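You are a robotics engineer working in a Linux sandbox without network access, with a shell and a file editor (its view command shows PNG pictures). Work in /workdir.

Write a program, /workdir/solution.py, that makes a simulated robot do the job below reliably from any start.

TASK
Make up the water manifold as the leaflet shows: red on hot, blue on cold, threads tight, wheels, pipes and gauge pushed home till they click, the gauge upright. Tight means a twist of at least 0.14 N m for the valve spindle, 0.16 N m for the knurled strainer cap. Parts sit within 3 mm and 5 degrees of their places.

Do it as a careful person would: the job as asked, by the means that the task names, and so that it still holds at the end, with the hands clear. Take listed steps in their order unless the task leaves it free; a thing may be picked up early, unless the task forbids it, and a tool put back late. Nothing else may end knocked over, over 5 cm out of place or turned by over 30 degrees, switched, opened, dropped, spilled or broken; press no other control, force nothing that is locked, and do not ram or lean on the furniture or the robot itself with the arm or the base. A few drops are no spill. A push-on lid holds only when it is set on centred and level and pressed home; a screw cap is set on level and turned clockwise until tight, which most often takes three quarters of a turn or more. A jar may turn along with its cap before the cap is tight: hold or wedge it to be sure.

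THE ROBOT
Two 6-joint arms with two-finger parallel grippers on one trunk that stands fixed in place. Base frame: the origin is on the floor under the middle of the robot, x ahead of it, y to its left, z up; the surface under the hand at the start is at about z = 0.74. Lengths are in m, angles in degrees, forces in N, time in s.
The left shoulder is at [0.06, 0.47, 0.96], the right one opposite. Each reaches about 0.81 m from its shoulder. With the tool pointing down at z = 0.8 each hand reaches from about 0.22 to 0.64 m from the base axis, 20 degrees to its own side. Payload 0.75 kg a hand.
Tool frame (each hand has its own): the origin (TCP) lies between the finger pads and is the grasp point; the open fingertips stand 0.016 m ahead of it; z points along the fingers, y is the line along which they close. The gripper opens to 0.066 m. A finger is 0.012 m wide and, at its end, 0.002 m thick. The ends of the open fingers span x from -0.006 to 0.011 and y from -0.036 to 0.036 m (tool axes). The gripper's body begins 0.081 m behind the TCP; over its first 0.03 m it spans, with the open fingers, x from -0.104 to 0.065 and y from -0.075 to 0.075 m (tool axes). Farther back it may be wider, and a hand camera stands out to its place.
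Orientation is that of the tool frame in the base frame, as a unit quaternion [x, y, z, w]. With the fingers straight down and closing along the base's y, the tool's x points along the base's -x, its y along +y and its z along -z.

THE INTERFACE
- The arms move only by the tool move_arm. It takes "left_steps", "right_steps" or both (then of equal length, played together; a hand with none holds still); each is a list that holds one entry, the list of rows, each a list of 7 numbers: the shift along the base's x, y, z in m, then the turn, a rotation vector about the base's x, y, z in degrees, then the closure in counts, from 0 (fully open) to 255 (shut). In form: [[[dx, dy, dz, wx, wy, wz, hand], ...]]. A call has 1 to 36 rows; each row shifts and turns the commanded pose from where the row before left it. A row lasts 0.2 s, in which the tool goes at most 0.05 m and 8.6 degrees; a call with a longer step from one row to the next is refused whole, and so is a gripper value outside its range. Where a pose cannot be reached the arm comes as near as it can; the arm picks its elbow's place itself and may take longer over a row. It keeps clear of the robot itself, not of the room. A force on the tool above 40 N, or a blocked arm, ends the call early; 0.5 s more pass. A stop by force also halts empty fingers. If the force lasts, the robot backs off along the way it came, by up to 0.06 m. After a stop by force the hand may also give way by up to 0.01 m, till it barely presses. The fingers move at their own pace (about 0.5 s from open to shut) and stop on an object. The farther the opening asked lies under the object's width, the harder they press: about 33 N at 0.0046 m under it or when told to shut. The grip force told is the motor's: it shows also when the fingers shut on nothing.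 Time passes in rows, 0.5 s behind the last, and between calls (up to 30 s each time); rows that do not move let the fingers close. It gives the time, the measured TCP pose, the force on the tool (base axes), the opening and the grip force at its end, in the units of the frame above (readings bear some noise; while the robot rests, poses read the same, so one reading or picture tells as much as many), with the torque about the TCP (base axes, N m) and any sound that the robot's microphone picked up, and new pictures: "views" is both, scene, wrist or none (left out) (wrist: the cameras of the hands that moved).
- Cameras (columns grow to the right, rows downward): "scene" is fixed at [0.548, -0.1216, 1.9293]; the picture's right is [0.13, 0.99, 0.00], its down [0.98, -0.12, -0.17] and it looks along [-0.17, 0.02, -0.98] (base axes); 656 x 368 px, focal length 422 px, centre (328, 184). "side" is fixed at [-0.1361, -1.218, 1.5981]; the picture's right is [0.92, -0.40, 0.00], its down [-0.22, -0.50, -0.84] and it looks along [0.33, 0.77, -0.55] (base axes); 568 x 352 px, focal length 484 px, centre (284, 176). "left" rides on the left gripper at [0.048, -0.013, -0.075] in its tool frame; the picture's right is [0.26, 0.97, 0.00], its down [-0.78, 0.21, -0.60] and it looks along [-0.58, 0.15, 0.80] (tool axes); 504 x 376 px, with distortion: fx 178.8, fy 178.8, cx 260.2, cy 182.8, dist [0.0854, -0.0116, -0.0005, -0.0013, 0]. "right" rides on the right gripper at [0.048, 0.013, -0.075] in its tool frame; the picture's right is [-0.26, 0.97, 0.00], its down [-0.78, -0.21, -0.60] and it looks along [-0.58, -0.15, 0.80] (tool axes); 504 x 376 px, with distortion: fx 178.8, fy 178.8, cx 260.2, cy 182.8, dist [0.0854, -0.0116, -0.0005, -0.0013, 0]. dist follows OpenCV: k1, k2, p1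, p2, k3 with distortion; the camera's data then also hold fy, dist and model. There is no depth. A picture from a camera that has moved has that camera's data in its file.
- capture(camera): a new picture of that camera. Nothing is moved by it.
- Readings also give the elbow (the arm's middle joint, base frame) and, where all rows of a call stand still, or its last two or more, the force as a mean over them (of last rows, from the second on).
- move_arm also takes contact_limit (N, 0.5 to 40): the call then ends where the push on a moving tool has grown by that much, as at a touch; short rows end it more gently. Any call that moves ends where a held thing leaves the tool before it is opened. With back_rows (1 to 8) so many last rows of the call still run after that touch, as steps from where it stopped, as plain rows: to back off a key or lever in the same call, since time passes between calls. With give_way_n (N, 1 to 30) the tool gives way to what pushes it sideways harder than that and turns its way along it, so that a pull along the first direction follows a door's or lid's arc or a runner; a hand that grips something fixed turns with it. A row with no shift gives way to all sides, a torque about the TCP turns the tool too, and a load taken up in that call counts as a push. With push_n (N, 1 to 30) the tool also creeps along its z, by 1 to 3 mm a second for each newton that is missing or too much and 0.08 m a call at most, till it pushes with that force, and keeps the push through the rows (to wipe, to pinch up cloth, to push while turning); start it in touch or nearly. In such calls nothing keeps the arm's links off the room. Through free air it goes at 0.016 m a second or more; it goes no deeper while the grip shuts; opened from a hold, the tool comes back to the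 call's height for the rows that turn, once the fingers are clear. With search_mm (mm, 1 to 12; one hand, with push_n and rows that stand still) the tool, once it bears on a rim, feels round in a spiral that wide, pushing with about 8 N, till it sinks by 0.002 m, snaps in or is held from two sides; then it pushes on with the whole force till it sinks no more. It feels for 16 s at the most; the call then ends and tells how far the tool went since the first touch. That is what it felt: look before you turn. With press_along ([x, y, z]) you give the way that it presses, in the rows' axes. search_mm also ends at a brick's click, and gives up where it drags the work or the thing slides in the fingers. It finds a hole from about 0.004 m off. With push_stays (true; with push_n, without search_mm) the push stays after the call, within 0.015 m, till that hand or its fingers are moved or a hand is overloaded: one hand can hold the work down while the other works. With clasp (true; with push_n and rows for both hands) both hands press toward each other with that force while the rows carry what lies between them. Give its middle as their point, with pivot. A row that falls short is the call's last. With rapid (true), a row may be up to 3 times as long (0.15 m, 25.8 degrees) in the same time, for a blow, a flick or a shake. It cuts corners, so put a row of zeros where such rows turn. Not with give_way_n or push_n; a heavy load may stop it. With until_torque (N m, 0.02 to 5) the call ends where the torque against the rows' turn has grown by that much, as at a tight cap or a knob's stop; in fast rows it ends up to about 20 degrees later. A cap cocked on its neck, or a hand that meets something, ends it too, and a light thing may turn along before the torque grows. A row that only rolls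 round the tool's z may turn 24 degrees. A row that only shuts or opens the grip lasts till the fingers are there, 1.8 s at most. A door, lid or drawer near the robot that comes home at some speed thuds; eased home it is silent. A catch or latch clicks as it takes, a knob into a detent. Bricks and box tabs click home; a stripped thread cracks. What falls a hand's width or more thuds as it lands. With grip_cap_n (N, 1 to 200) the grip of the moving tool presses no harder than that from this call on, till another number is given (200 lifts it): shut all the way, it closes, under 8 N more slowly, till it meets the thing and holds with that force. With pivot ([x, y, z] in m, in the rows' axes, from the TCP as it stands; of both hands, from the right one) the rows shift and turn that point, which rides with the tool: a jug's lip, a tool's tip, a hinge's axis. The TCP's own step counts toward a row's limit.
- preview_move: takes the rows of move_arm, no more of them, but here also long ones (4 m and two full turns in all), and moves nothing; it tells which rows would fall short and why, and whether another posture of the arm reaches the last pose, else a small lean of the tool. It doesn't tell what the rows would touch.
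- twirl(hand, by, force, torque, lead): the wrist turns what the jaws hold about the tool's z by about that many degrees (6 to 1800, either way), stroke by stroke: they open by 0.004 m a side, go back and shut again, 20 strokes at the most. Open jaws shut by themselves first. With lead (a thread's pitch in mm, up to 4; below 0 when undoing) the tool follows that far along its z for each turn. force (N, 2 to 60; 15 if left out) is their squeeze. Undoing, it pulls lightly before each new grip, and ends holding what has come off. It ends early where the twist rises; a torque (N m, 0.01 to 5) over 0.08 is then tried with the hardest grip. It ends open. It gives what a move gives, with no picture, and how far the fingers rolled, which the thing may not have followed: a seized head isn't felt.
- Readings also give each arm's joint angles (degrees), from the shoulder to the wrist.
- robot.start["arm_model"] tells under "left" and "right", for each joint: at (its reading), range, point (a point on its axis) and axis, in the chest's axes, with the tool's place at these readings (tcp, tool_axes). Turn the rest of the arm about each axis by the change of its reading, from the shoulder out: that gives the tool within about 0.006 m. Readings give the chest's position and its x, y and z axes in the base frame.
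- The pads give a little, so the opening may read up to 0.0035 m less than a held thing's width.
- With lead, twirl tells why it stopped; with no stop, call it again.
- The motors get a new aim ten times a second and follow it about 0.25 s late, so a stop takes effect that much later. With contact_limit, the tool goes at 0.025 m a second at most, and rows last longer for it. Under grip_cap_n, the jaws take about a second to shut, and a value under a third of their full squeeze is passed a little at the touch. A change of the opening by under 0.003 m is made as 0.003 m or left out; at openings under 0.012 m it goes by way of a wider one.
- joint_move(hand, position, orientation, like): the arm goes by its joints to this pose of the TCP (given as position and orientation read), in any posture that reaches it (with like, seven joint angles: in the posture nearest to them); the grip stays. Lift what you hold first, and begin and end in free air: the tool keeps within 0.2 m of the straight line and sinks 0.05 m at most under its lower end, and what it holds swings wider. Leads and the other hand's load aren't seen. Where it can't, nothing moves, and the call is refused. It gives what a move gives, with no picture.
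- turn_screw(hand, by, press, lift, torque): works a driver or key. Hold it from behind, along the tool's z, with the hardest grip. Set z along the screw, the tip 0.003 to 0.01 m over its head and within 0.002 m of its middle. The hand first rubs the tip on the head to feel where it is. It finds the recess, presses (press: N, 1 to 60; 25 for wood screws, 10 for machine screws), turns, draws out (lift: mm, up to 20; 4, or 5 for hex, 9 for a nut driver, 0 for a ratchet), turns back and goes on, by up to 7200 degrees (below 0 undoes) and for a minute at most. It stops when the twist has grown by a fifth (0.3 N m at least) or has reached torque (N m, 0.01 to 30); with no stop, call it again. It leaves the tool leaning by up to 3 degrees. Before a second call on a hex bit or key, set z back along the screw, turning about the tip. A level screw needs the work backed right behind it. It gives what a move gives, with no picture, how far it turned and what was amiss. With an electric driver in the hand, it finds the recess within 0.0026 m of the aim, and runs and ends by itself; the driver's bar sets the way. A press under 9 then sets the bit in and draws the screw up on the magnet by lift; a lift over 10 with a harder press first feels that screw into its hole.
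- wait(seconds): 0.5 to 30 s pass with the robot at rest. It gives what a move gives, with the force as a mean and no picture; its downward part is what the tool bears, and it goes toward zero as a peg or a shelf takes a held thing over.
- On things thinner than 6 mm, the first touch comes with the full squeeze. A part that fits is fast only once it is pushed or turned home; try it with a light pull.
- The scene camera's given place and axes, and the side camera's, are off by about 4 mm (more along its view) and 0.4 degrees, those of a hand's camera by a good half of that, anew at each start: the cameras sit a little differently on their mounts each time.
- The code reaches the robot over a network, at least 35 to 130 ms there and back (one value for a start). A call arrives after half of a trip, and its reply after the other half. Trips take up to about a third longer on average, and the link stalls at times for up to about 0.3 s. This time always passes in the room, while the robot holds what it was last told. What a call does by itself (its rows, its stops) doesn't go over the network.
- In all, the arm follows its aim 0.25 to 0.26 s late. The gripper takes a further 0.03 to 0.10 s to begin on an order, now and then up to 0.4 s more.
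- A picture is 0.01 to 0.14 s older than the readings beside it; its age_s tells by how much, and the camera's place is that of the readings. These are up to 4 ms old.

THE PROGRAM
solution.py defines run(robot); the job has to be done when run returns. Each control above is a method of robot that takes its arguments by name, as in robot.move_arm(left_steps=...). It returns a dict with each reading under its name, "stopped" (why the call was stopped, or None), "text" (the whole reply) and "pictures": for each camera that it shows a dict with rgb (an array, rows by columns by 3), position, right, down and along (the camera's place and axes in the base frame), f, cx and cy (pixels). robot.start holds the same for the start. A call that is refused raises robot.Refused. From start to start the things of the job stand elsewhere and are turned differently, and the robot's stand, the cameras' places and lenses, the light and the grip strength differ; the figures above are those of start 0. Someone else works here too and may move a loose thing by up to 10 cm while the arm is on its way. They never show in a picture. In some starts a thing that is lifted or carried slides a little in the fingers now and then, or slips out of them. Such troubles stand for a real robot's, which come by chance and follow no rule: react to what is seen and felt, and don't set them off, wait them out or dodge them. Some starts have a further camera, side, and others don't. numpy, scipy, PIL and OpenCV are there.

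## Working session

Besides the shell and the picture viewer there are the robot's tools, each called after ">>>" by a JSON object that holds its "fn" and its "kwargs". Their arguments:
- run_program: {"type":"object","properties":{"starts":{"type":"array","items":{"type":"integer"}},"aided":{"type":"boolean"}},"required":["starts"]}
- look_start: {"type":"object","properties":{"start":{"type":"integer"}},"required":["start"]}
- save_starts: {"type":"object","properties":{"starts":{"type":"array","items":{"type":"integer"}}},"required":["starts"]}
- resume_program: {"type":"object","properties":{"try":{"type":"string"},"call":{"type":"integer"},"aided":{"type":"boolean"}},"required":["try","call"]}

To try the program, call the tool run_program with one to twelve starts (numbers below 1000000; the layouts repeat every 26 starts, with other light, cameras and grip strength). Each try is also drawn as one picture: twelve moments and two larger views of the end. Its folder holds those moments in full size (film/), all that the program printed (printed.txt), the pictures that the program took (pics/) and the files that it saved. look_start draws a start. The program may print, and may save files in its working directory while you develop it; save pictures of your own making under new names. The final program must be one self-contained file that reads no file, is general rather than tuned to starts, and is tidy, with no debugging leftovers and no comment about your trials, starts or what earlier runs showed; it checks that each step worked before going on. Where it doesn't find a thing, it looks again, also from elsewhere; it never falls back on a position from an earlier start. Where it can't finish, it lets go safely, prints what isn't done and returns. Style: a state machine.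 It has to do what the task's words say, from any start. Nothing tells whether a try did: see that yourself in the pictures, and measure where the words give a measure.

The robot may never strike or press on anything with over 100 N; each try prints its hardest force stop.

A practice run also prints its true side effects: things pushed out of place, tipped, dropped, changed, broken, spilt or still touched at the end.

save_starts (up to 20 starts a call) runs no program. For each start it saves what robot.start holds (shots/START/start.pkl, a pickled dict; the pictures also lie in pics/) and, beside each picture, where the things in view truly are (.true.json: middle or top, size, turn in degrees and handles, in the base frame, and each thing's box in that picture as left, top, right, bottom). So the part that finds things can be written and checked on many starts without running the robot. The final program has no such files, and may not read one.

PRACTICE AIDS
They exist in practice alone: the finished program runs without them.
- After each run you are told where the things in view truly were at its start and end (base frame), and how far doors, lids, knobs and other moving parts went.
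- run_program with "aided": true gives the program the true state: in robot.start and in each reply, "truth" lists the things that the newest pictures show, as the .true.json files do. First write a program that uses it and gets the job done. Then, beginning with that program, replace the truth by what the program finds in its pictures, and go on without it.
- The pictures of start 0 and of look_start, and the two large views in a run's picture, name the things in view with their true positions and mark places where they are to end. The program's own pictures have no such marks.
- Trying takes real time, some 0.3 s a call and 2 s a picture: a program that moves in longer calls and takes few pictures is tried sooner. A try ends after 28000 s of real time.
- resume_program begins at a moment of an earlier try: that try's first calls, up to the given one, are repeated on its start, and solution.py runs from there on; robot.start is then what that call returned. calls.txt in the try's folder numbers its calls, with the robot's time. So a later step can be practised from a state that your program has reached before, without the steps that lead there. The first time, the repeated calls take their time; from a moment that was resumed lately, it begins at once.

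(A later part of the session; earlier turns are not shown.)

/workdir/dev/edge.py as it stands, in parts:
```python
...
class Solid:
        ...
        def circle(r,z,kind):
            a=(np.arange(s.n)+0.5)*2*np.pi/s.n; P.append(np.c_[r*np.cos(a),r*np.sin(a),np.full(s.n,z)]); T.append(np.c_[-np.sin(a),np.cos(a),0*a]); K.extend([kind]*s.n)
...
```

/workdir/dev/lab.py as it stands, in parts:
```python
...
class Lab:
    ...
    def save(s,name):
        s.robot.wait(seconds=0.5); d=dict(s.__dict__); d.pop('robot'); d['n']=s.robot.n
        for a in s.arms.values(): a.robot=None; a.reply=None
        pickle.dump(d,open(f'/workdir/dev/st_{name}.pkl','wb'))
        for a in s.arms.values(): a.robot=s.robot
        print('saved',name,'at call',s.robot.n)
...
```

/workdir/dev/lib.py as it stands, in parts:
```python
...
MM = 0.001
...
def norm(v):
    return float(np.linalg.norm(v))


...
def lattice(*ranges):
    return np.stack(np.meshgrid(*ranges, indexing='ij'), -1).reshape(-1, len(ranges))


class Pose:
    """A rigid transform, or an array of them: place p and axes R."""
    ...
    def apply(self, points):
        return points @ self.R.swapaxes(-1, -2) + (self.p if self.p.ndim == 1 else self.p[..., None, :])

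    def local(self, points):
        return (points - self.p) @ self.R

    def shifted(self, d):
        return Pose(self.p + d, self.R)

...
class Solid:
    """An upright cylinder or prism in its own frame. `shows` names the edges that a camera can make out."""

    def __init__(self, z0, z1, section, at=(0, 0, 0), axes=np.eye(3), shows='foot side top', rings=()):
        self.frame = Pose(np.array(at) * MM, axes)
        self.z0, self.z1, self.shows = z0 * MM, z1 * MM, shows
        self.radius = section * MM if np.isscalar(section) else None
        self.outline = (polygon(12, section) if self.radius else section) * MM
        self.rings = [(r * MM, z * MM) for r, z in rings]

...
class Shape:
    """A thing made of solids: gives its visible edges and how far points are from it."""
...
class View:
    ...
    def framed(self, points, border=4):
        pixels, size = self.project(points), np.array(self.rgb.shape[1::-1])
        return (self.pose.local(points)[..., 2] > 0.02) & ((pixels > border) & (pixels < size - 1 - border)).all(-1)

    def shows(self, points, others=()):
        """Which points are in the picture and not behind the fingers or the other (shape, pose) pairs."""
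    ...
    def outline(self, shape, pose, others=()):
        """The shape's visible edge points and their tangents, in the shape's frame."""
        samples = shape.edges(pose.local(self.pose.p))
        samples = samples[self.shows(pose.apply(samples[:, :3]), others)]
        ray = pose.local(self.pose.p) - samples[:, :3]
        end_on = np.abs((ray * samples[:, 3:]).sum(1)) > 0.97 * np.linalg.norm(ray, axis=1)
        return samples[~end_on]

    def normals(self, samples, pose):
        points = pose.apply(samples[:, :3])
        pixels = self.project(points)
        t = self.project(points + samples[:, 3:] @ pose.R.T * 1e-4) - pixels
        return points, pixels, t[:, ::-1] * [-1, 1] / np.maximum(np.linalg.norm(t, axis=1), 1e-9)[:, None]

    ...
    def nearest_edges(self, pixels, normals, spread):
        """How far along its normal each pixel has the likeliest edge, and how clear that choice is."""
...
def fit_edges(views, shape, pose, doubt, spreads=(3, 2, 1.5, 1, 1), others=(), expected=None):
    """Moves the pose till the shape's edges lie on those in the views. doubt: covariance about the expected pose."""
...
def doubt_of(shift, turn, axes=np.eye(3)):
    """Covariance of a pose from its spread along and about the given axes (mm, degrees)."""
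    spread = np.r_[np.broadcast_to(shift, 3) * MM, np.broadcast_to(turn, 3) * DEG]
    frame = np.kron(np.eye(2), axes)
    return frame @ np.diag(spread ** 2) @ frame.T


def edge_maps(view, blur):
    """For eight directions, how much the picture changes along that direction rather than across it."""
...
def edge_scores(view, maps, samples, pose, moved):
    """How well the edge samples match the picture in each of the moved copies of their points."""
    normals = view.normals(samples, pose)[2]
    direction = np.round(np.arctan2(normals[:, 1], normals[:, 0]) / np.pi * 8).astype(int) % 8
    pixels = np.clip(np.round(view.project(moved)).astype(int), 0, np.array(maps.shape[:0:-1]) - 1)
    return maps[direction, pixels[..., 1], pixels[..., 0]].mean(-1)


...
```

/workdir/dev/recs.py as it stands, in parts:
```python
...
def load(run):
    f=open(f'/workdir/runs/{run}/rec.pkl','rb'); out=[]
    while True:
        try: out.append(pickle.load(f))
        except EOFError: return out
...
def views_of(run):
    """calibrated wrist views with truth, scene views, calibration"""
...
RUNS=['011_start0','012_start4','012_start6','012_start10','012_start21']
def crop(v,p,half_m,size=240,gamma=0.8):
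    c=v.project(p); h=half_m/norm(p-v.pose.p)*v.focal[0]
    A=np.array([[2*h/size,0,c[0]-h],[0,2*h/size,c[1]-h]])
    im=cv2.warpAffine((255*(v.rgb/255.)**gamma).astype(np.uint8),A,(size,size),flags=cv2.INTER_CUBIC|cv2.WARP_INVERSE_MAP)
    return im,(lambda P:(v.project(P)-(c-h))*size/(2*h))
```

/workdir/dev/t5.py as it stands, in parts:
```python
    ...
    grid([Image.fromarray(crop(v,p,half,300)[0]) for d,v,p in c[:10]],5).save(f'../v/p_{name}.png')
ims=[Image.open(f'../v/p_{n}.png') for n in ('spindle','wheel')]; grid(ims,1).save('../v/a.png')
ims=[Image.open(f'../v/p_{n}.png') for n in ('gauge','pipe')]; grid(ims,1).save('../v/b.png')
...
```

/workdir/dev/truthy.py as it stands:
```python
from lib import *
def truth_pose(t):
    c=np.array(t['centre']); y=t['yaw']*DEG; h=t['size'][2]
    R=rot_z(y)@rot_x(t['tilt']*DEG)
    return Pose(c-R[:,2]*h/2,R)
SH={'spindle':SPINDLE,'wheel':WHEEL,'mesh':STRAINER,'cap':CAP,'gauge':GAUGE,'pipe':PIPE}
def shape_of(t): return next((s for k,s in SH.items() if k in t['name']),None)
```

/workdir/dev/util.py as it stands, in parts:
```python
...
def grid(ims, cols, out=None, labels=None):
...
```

View /workdir/v/a.png

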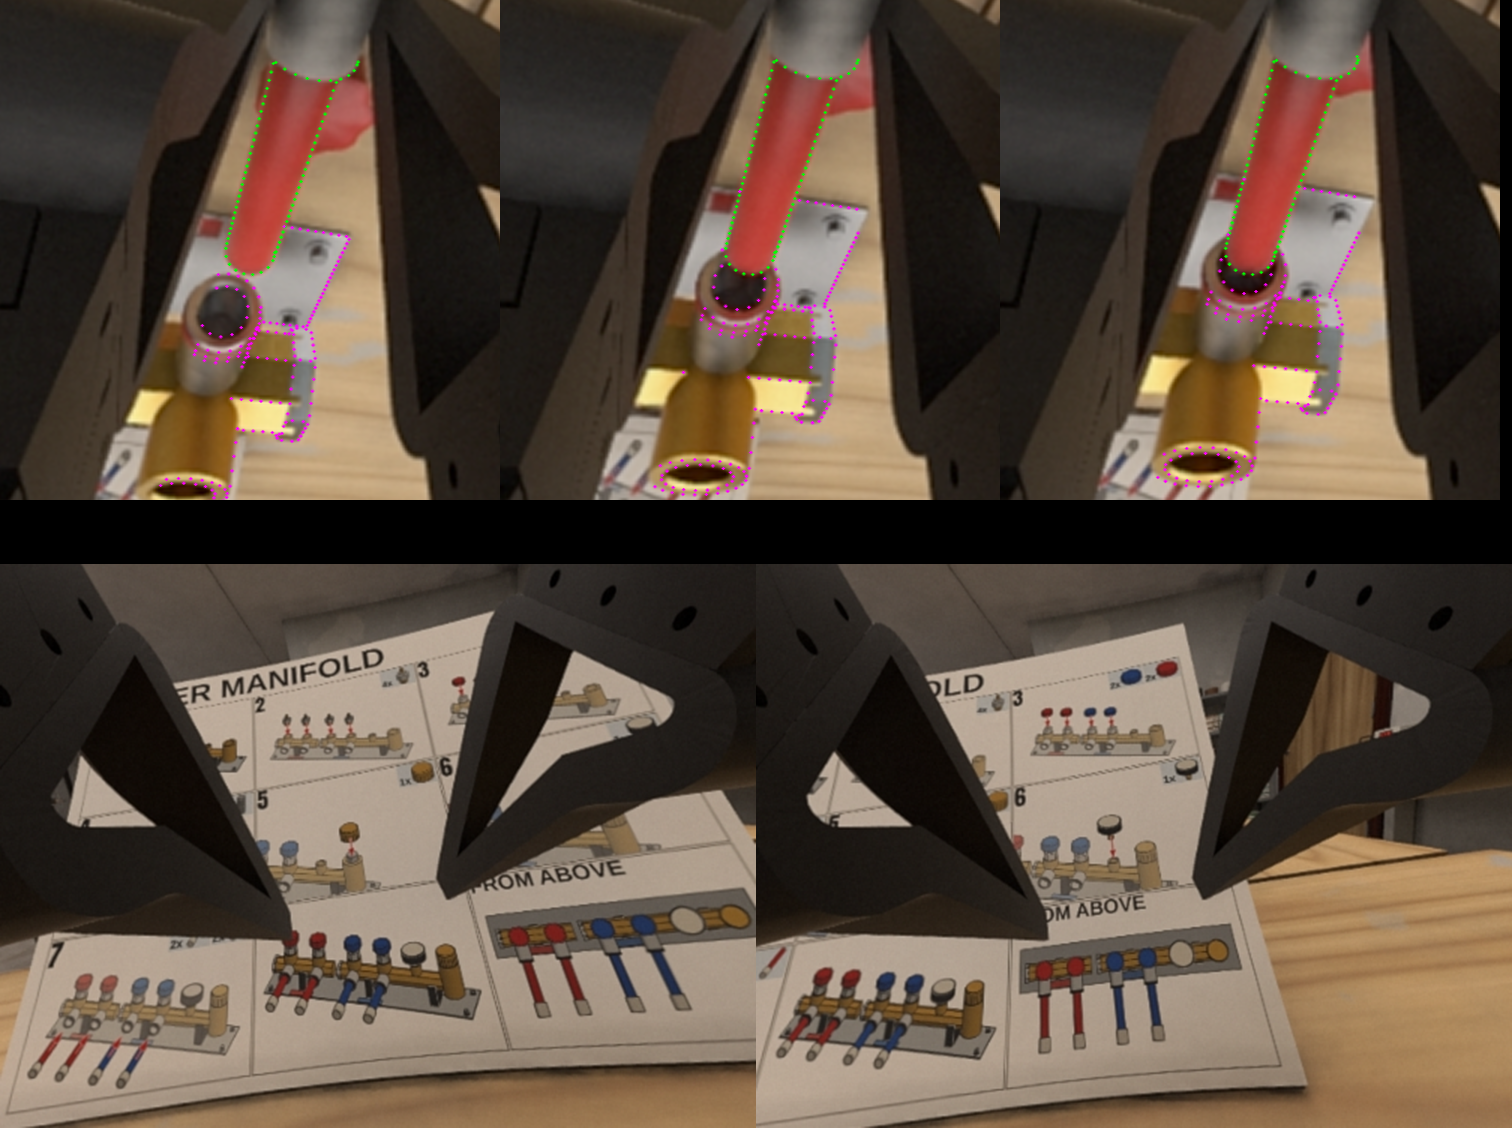

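```bash
cd /workdir/dev; python - <<'E'
from lab import *; import glob
np.set_printoptions(precision=1)
M0=np.array([.515,.055,.74])
for run in ('016_start0','020_start0','021_start0','023_start0'):
  for f in sorted(glob.glob(f'../runs/{run}/al*.pkl')):
    v,shape,P,M=pickle.load(open(f,'rb')); h=shape.high[2]; h={SPINDLE.high[2]:.046,GAUGE.high[2]:.046}.get(h,h)
    c=M.local(P.apply(Z*h/2)); ts=[t for t in v.truth if shape_of(t) and abs(shape_of(t).high[2]-shape.high[2])<1e-6]
    if not ts: continue
    t=min(ts,key=lambda t:norm(np.array(t['centre'])-M0-c)); print(f[8:],t['name'][-8:],'est-true',(c-(np.array(t['centre'])-M0))*1000,'tilt',t['tilt'],t['yaw'],'est axis',(M.R.T@P.axis)/DEG)
E
```

```text
016_start0/al53.pkl  spindle est-true [-0.8 -0.6  1.4] tilt 0 75.0 est axis [-1.7  0.1 57.3]
016_start0/al55.pkl  spindle est-true [0.  0.2 0.9] tilt 2 74.0 est axis [ 0.7 -0.5 57.3]
016_start0/al57.pkl  spindle est-true [ 0.1 -0.5  0.5] tilt 1 74.0 est axis [ 1.5 -0.6 57.3]
020_start0/al170.pkl andwheel est-true [-1.8  1.9  1.5] tilt 1 0.0 est axis [-0.  -0.2 57.3]
020_start0/al172.pkl andwheel est-true [-1.4  0.4  1.3] tilt 0 0.0 est axis [-0.4  0.3 57.3]
020_start0/al174.pkl andwheel est-true [-1.7  0.6  1.8] tilt 1 -1.0 est axis [-0.1 -1.  57.3]
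020_start0/al189.pkl andwheel est-true [-1.2  0.4  2.1] tilt 0 -1.0 est axis [ 0.2  0.  57.3]
021_start0/al211.pkl strainer est-true [ 0.2  2.3 -0.3] tilt 1 106.0 est axis [-0.2 -0.4 57.3]
021_start0/al213.pkl strainer est-true [ 0.4  1.5 -0.3] tilt 2 106.0 est axis [ 0.3  0.1 57.3]
021_start0/al215.pkl strainer est-true [1.  1.2 0. ] tilt 2 106.0 est axis [ 0.3 -0.1 57.3]
021_start0/al238.pkl iner cap est-true [ 0.3 -0.2  1.2] tilt 1 0.0 est axis [-0.7  0.4 57.3]
021_start0/al240.pkl iner cap est-true [-0.   0.1  0.8] tilt 0 0.0 est axis [-0.2  0.1 57.3]
021_start0/al242.pkl iner cap est-true [-0.2  0.  -0.1] tilt 0 1.0 est axis [ 0.5  0.1 57.3]
021_start0/al251.pkl iner cap est-true [-0.2  0.1 -0.2] tilt 0 1.0 est axis [ 0.5  0.  57.3]
023_start0/al348.pkl re gauge est-true [-0.5 -0.2  1.5] tilt 1 -89.0 est axis [-0.1 -0.5 57.3]
023_start0/al350.pkl re gauge est-true [0.  0.4 1. ] tilt 1 -89.0 est axis [ 0.  -0.1 57.3]
023_start0/al352.pkl re gauge est-true [0.6 0.6 0.8] tilt 1 -89.0 est axis [ 0.1 -0.1 57.3]
023_start0/al388.pkl ipe tail est-true [-5.3  0.3  1.3] tilt 88 -89.0 est axis [-57.3  -0.3   0.1]
023_start0/al390.pkl ipe tail est-true [-5.7  0.2  1.1] tilt 88 -90.0 est axis [-57.3   0.5  -0.4]
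023_start0/al392.pkl ipe tail est-true [-5.   0.   0.4] tilt 87 -89.0 est axis [-57.3  -0.    0.3]
```

```bash
cd /workdir/dev; cat > dims2.py <<'E'
from recs import *
from truthy import *
D={r:views_of(r) for r in RUNS}
def pipe(d): return Shape([Solid(d['za'],d['z0'],d['r'],shows='foot side'),Solid(d['z0'],d['z1'],d['rc'])],3)
cs=[]
for r,(vs,sc,cal) in D.items():
    for v in vs:
        ts=[t for t in v.truth if 'pipe' in t['name'] and v.shows(truth_pose(t).apply(np.array([[0,0,0],[0,0,.106]]))).all() and v.framed(truth_pose(t).apply(np.array([[0,0,0],[0,0,.106]])),12).all() and norm(np.array(t['centre'])-v.pose.p)<0.24]
        for t in ts: cs.append((norm(np.array(t['centre'])-v.pose.p),v,t))
cs.sort(key=lambda c:c[0]); cs=cs[:24]; print(len(cs),[round(c[0],2) for c in cs])
d=dict(za=0,z0=77.5,z1=106,r=7.5,rc=10.5); sh=pipe(d); poses=[]
for _,v,t in cs:
    P0=truth_pose(t); maps=edge_maps(v,1.0); sm=v.outline(sh,P0); shifts=lattice(np.arange(-10,10.1,1),np.arange(-10,10.1,1),[0])*MM
    poses.append(P0.shifted(shifts[edge_scores(v,maps,sm,P0,P0.apply(sm[:,:3])+shifts[:,None]).argmax()]))
def score(d,keep=False):
    sh=pipe(d); tot=[]
    for i,(_,v,t) in enumerate(cs):
        fit=fit_edges([v],sh,poses[i],doubt_of([4,4,.5],[.3,.3,1]),(2,1.5,1,1),expected=Pose(np.r_[poses[i].p[:2],truth_pose(t).p[2]],truth_pose(t).R))
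        if keep: poses[i]=fit.pose
        sm=v.outline(sh,fit.pose); _,px,nn=v.normals(sm,fit.pose); g,w=v.nearest_edges(px,nn,1); tot.append(np.mean(w*np.exp(-0.5*(g/0.45)**2)))
    return np.mean(tot)
for it in range(2):
    score(d,True)
    for k in ('za','z1','r','rc'):
        steps=np.array([-3,-2,-1,-.5,0,.5,1,2,3])*(2 if k[0]=='z' else 0.25)*(1 if it==0 else 0.5)
        sc=[score({**d,k:d[k]+s}) for s in steps]; d[k]=round(d[k]+steps[np.argmax(sc)],2); print(k,d[k],np.round(sc,3)*1000)
score(d,True); ims=[]
for i,(_,v,t) in enumerate(cs[:6]):
    im,pr=crop(v,np.array(t['centre']),0.075,500)
    for u in pr(poses[i].apply(v.outline(pipe(d),poses[i])[:,:3])): cv2.circle(im,tuple(np.round(u*8).astype(int).tolist()),9,(0,255,0),-1,cv2.LINE_AA,3)
    ims.append(Image.fromarray(im))
grid(ims,3).save('../v/a.png')
E
python dims2.py
```

```text
24 [0.16, 0.16, 0.17, 0.17, 0.17, 0.17, 0.17, 0.17, 0.18, 0.18, 0.18, 0.18, 0.18, 0.18, 0.18, 0.18, 0.19, 0.19, 0.19, 0.19, 0.19, 0.19, 0.2, 0.2]
za -4.0 [576. 622. 602. 595. 593. 597. 597. 592. 592.]
z1 100.0 [642. 622. 624. 624. 622. 621. 626. 623. 623.]
r 7.5 [421. 508. 607. 636. 642. 628. 594. 506. 426.]
rc 10.5 [541. 567. 610. 633. 642. 638. 623. 579. 546.]
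za -4.0 [587. 595. 623. 638. 642. 638. 629. 617. 613.]
z1 100.0 [642. 641. 631. 635. 642. 639. 626. 628. 629.]
r 7.5 [560. 607. 636. 641. 642. 638. 627. 594. 552.]
rc 10.56 [585. 610. 633. 640. 642. 642. 639. 624. 602.]
```

View /workdir/v/a.png

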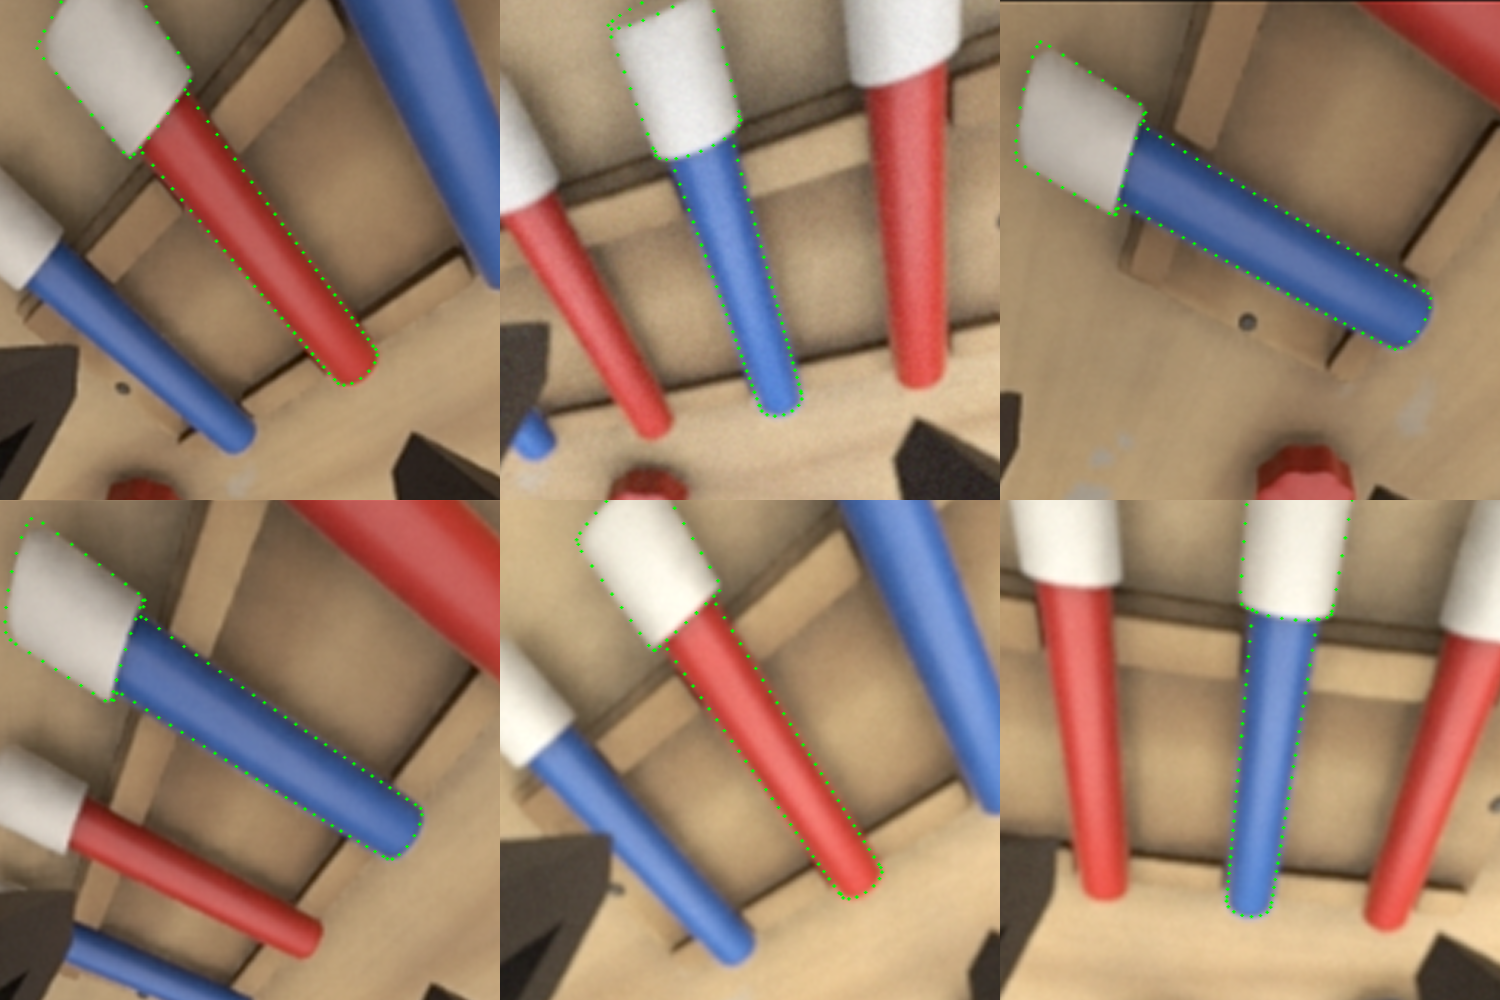

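```bash
cd /workdir; ls; wc -l src/* dev/*.py exp/*; cat build.sh; cat src/m0_head.py src/m1_kin.py src/m2_arm.py
```

```text
__pycache__
build.sh
dev
exp
pics
runs
shots
solution.py
src
start0
v
     8 src/m0_head.py
   170 src/m1_kin.py
   153 src/m2_arm.py
   179 src/m3_shape.py
   284 src/m4_vision.py
   107 src/m5_plan.py
    95 dev/ba.py
    14 dev/ba2.py
     9 dev/ba3.py
    56 dev/dims.py
    32 dev/dims2.py
    18 dev/dv.py
    72 dev/edge.py
    22 dev/fr.py
    48 dev/fr2.py
    23 dev/fr3.py
    20 dev/fr4.py
    16 dev/fr5.py
    21 dev/fr6.py
    20 dev/grip.py
    32 dev/kc.py
    36 dev/kin.py
   139 dev/lab.py
   911 dev/lib.py
    19 dev/mani.py
    31 dev/recs.py
    17 dev/t1.py
     6 dev/t2.py
     6 dev/t3.py
     6 dev/t4.py
    15 dev/t5.py
     3 dev/t6.py
     6 dev/t7.py
     7 dev/truthy.py
    41 dev/util.py
    15 exp/common.py
    36 exp/e1.py
    25 exp/e2.py
    17 exp/e3.py
    10 exp/e4.py
    11 exp/e5.py
    11 exp/e6.py
    19 exp/e7.py
    14 exp/e8.py
    21 exp/e9.py
    42 exp/rec.py
  2863 total
#!/bin/bash
# usage: build.sh [experiment file]   (with one, solution.py is the experiment and imports dev/lib.py)
cd /workdir
out=dev/lib.py; : > $out
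first=1
for f in src/m[0-9]*.py; do [ $first = 1 ] || printf '\n\n' >> $out; cat $f >> $out; first=0; done
if [ -n "$1" ]; then { echo "import sys; sys.path.insert(0,'/workdir/dev')"; cat "$1"; } > solution.py; else cp $out solution.py; fi
python -m py_compile $out solution.py
"""Makes up the water manifold: spindles, wheels, strainer, cap, gauge and pipes, in the leaflet's order."""

import cv2
import numpy as np
from scipy import ndimage
from scipy.optimize import least_squares, minimize
from scipy.spatial import ConvexHull
from scipy.spatial.transform import Rotation
# ---------------------------------------------------------------- geometry and kinematics

MM = 0.001
DEG = np.pi / 180
X, Y, Z = np.eye(3)
SIDES = ('left', 'right')
READING_SIGN = {'left': np.array([-1., 1, 1, -1, 1, -1]), 'right': np.ones(6)}
SHOULDER = {'left': np.array([0.06, 0.47, 0.96]), 'right': np.array([0.06, -0.47, 0.96])}
JOINT_MIN = np.radians([-175, -104, 2, -175, -105, -175])
JOINT_MAX = np.radians([175, 70, 178, 175, 126, 175])
UPPER_ARM = np.array([0.05955, 0, 0.3])
FOREARM = 0.3
HAND = 0.1997
MAX_OPENING = 0.066


def rot(axis, angle):
    """Rotation matrices about a coordinate axis, one for each angle."""
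    i, j = (axis + 1) % 3, (axis + 2) % 3
    m = np.zeros(np.shape(angle) + (3, 3))
    m[..., axis, axis] = 1
    m[..., i, i] = m[..., j, j] = np.cos(angle)
    m[..., j, i] = np.sin(angle)
    m[..., i, j] = -m[..., j, i]
    return m


def rot_x(angle):
    return rot(0, angle)


def rot_y(angle):
    return rot(1, angle)


def rot_z(angle):
    return rot(2, angle)


def to_matrix(vector):
    return cv2.Rodrigues(np.asarray(vector, float))[0]


def to_vector(matrix):
    return Rotation.from_matrix(matrix).as_rotvec()


def norm(v):
    return float(np.linalg.norm(v))


def unit(v):
    return np.asarray(v, float) / np.maximum(np.linalg.norm(v, axis=-1, keepdims=True), 1e-12)


def wrap(a, period=2 * np.pi):
    return (a + period / 2) % period - period / 2


def angle_between(a, b):
    return np.arccos(np.clip((unit(a) * unit(b)).sum(-1), -1, 1))


def heading(v):
    return np.arctan2(v[..., 1], v[..., 0])


def shortest_turn(a, b):
    """The smallest rotation that takes direction a to direction b."""
    axis = np.cross(a, b)
    if norm(axis) < 1e-9:
        axis = np.cross(a, X if abs(unit(a)[0]) < 0.9 else Y)
    return to_matrix(unit(axis) * angle_between(a, b))


def lattice(*ranges):
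    return np.stack(np.meshgrid(*ranges, indexing='ij'), -1).reshape(-1, len(ranges))


class Pose:
    """A rigid transform, or an array of them: place p and axes R."""

    def __init__(self, p=(0., 0., 0.), R=np.eye(3)):
        self.p, self.R = np.asarray(p, float), R
        if self.p.shape != R.shape[:-1]:
            shape = np.broadcast_shapes(self.p.shape, R.shape[:-1])
            self.p, self.R = np.broadcast_to(self.p, shape), np.broadcast_to(R, shape + (3,))

    def __matmul__(self, other):
        return Pose(self.p + (self.R @ other.p[..., None])[..., 0], self.R @ other.R)

    def __getitem__(self, index):
        return Pose(self.p[index], self.R[index])

    def inv(self):
        return Pose(-(self.p[..., None, :] @ self.R)[..., 0, :], self.R.swapaxes(-1, -2))

    def apply(self, points):
        return points @ self.R.swapaxes(-1, -2) + (self.p if self.p.ndim == 1 else self.p[..., None, :])

    def local(self, points):
        return (points - self.p) @ self.R

    def shifted(self, d):
        return Pose(self.p + d, self.R)

    def turned(self, turn, about):
        return Pose(about, turn) @ self.shifted(-about)

    def toward(self, other, t):
        return Pose(self.p + t * (other.p - self.p), to_matrix(t * to_vector(other.R @ self.R.T)) @ self.R)

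    @property
    def axis(self):
        return self.R[..., 2]


def stack(poses, axis=0):
    return Pose(np.stack([pose.p for pose in poses], axis), np.stack([pose.R for pose in poses], axis))


def tool_axes(azimuth, lean, roll=0.0):
    """Fingers down, then leaned so that they point toward azimuth; the camera is on the low side."""
    return rot_z(azimuth) @ rot_y(np.pi - lean) @ rot_z(roll)


def chain(side, q):
    """Tool pose, joint axes and a point on each axis."""
    r1 = rot_z(q[..., 0])
    r2 = r1 @ rot_y(q[..., 1])
    r3 = r2 @ rot_y(q[..., 2])
    r4 = r3 @ rot_z(q[..., 3])
    r5 = r4 @ rot_y(q[..., 4])
    r6 = r5 @ rot_z(q[..., 5])
    elbow = SHOULDER[side] + r2 @ UPPER_ARM
    base, wrist = np.broadcast_to(SHOULDER[side], elbow.shape), elbow + r3[..., 2] * FOREARM
    axes = np.stack([r1[..., 2], r2[..., 1], r3[..., 1], r4[..., 2], r5[..., 1], r6[..., 2]], -2)
    return Pose(wrist + r6[..., 2] * HAND, r6), axes, np.stack([base, base, elbow, wrist, wrist, wrist], -2)


def forward(side, q):
    return chain(side, q)[0]


def jacobian(side, q, point=None):
    tool, axes, points = chain(side, q)
    return np.vstack([np.cross(axes, (tool.p if point is None else point) - points).T, axes.T])


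def postures(side, tool):
    """The joint angles that give each tool pose, with the wrist bent one way and the other; NaN where none do."""
    w = tool.p - tool.axis * HAND - SHOULDER[side]
    upper, bend = norm(UPPER_ARM), np.arctan2(UPPER_ARM[0], UPPER_ARM[2])
    c = ((w * w).sum(-1) - upper ** 2 - FOREARM ** 2) / (2 * upper * FOREARM)
    e = np.arccos(np.clip(c, -1, 1))
    q1, q3 = heading(w), e + bend
    q2 = np.arctan2(np.hypot(w[..., 0], w[..., 1]), w[..., 2]) - bend
    q2 = q2 - np.arctan2(FOREARM * np.sin(e), upper + FOREARM * c)
    m = rot_y(-q2 - q3) @ rot_z(-q1) @ tool.R
    q4, q5, q6 = heading(m[..., 2]), np.arccos(np.clip(m[..., 2, 2], -1, 1)), np.arctan2(m[..., 2, 1], -m[..., 2, 0])
    q = np.stack([np.stack([q1, q2, q3, q4, q5, q6], -1),
                  np.stack([q1, q2, q3, wrap(q4 + np.pi), -q5, wrap(q6 + np.pi)], -1)], -2)
    q[~(((q > JOINT_MIN) & (q < JOINT_MAX)).all(-1) & (np.abs(c) < 1)[..., None])] = np.nan
    return q


def inverse(side, tool, near):
    """The joint angles nearest to `near` that give this tool pose, or None."""
    options = [q for q in postures(side, tool) if not np.isnan(q[0])]
    return min(options, key=lambda q: np.abs(q - near)[3:].sum()) if options else None
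# ---------------------------------------------------------------- arm control

STIFFNESS = np.array([180., 185, 360, 40, 110, 30])
ROW_SHIFT = 0.048
ROW_TURN = 8.4 * DEG
MAX_ROWS = 36


class Trouble(Exception):
    """A step did not go as planned; the state machine decides how to go on."""


class Arm:
    """One arm. Its soft joints sag and stick, so each is aimed past its goal by what it is known to trail."""

    def __init__(self, robot, side):
        self.robot, self.side = robot, side
        self.offset = np.zeros(6)
        self.trail = np.zeros((2, 6))
        self.way = np.zeros(6)
        self.closure = 0
        self.command = None
        self.read(robot.start)

    def read(self, reply):
        """Blends the coarse joint readings with the finer reading of the tool's pose."""
        side = self.side
        q = np.radians(np.delete(np.array(reply[side + '_joint angles'], float), 2)) * READING_SIGN[side]
        tool = forward(side, q)
        turn = Rotation.from_quat(reply[side + '_orientation']).as_matrix() @ tool.R.T
        weight = np.repeat([1 / (0.05 * MM), 1 / (0.04 * DEG)], 3)
        rows = np.vstack([jacobian(side, q) * weight[:, None], np.eye(6) / (0.03 * DEG)])
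        miss = np.r_[np.r_[reply[side + '_position'] - tool.p, to_vector(turn)] * weight, np.zeros(6)]
        self.q = q + np.linalg.lstsq(rows, miss, rcond=None)[0]
        self.opening = reply[side + '_opening']
        self.force = np.array(reply.get(side + '_mean force', reply[side + '_ft_force']), float)
        self.torque = np.array(reply[side + '_ft_torque'], float)
        self.reply = reply

    @property
    def tool(self):
        return forward(self.side, self.q + self.offset)

    def solve(self, tool, near=None):
        q = inverse(self.side, tool, self.q if near is None else near)
        return None if q is None else q - self.offset

    def aim(self, q, way):
        """The command that brings the joints to q when each comes from the given side (-1 to 1)."""
        upper, fore = np.sin(q[1] + 0.2), np.sin(q[1] + q[2])
        tool, axes, _ = chain(self.side, q)
        hand = axes @ np.cross(tool.axis, -Z)
        sag = np.array([0, 1.0 * upper + 0.72 * fore + 0.08 * hand[1], 0.33 * fore + 0.19 * hand[2],
                        0.2 * hand[3], 0.25 * hand[4], 0])
        friction = np.array([0.13, 0.6 * upper + 0.85 * fore + 0.15 * hand[1], 0.4, 0.13, 0.25, 0.17])
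        learned = self.trail[0] * (1 - way) / 2 + self.trail[1] * (1 + way) / 2
        return q + (friction * way - sag) * DEG + learned

    def learn(self, goal, gain):
        miss = np.clip(goal - self.q, -0.6 * DEG, 0.6 * DEG) * gain * np.abs(self.way)
        self.trail[0] += miss * np.where(self.way < 0, 1, 0.3)
        self.trail[1] += miss * np.where(self.way > 0, 1, 0.3)
        self.trail = np.clip(self.trail, -1.2 * DEG, 1.2 * DEG)

    def swing(self, q, splits=3):
        """Goes by the joints through free air, in halves if need be; this also makes the command known again."""
        self.way = np.where(np.abs(q - self.q) > 0.5 * DEG, np.sign(q - self.q), 0)
        command = np.clip(self.aim(q, self.way), JOINT_MIN, JOINT_MAX)
        tool = forward(self.side, command)
        like = np.insert(np.degrees(command * READING_SIGN[self.side]), 2, 0)
        try:
            self.read(self.robot.joint_move(hand=self.side, position=tool.p.tolist(), like=like.tolist(),
                                            orientation=Rotation.from_matrix(tool.R).as_quat().tolist()))
        except self.robot.Refused as why:
            if not splits:
                raise Trouble(f'the {self.side} arm cannot swing there ({why})')
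            self.swing((self.q + q) / 2, splits - 1)
            return self.swing(q, splits - 1)
        self.command = command
        self.check_stop()

    def check_stop(self):
        if self.reply['stopped'] or 'out of reach' in self.reply['text']:
            self.command = None
            raise Trouble(f"the {self.side} arm {self.reply['stopped'] or 'fell short'}")

    def play(self, commands, closures=None, **options):
        """Sends joint commands, one a row, as the tool steps that move_arm takes."""
        if self.command is None:
            self.command = self.q.copy()
        closures = closures or [self.closure] * len(commands)
        rows, last = [], forward(self.side, self.command)
        for command, closure in zip(commands, closures):
            tool = forward(self.side, command)
            shift, turn = tool.p - last.p, to_vector(tool.R @ last.R.T)
            n = max(1, int(np.ceil(max(norm(shift) / ROW_SHIFT, norm(turn) / ROW_TURN))))
            rows += [(np.r_[shift, np.degrees(turn)] / n).tolist() + [int(closure)]] * n
            last = tool
        self.closure = closures[-1]
        self.command = commands[-1]
        for i in range(0, len(rows), MAX_ROWS):
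            self.read(self.robot.move_arm(**{self.side + '_steps': [rows[i:i + MAX_ROWS]]}, **options))
            self.check_stop()

    def joints_along(self, path):
        qs = [self.q]
        for tool in path:
            qs.append(self.solve(tool, qs[-1]))
            if qs[-1] is None or np.abs(qs[-1] - qs[-2]).max() > 50 * DEG:
                raise Trouble(f'a pose is out of the reach of the {self.side} arm')
        return qs[1:]

    def commands_along(self, qs):
        commands, turning = [], self.q.copy()
        for q in qs:
            moved = np.abs(q - turning) > 0.04 * DEG
            self.way = np.where(moved, np.sign(q - turning), self.way if commands else 0)
            turning = np.where(moved, q, turning)
            commands.append(self.aim(q, self.way))
        return commands

    def follow(self, path, gain=0.5, **options):
        qs = self.joints_along(path)
        self.play(self.commands_along(qs), **options)
        self.learn(qs[-1], gain)

    def line(self, goal, step=0.02, start=None):
        """Poses on the straight way to the goal; the last steps are shorter, to arrive gently."""
        start = start or self.tool
        size = max(norm(goal.p - start.p) / step, norm(to_vector(goal.R @ start.R.T)) / (7 * DEG))
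        n = max(1, int(np.ceil(size)))
        ts = np.arange(1, n + 1) / n
        if size > 0.5:
            ts = np.r_[ts[:-1], 1 - 0.25 / n, 1]
        return [start.toward(goal, t) for t in ts]

    def go(self, goal, step=0.02, **options):
        self.follow(self.line(goal, step), **options)

    def miss(self, goal):
        tool = self.tool
        return norm(goal.p - tool.p), norm(to_vector(goal.R @ tool.R.T))

    def settle(self, goal, within=0.6 * MM, tries=4):
        for _ in range(tries):
            shift, turn = self.miss(goal)
            if shift < within and turn < 1 * DEG:
                return
            self.follow([goal], gain=0.9)

    def grip(self, opening, **options):
        closure = int(round(255 * (1 - np.clip(opening / MAX_OPENING, 0, 1))))
        self.play([self.command if self.command is not None else self.q], [closure], **options)
```

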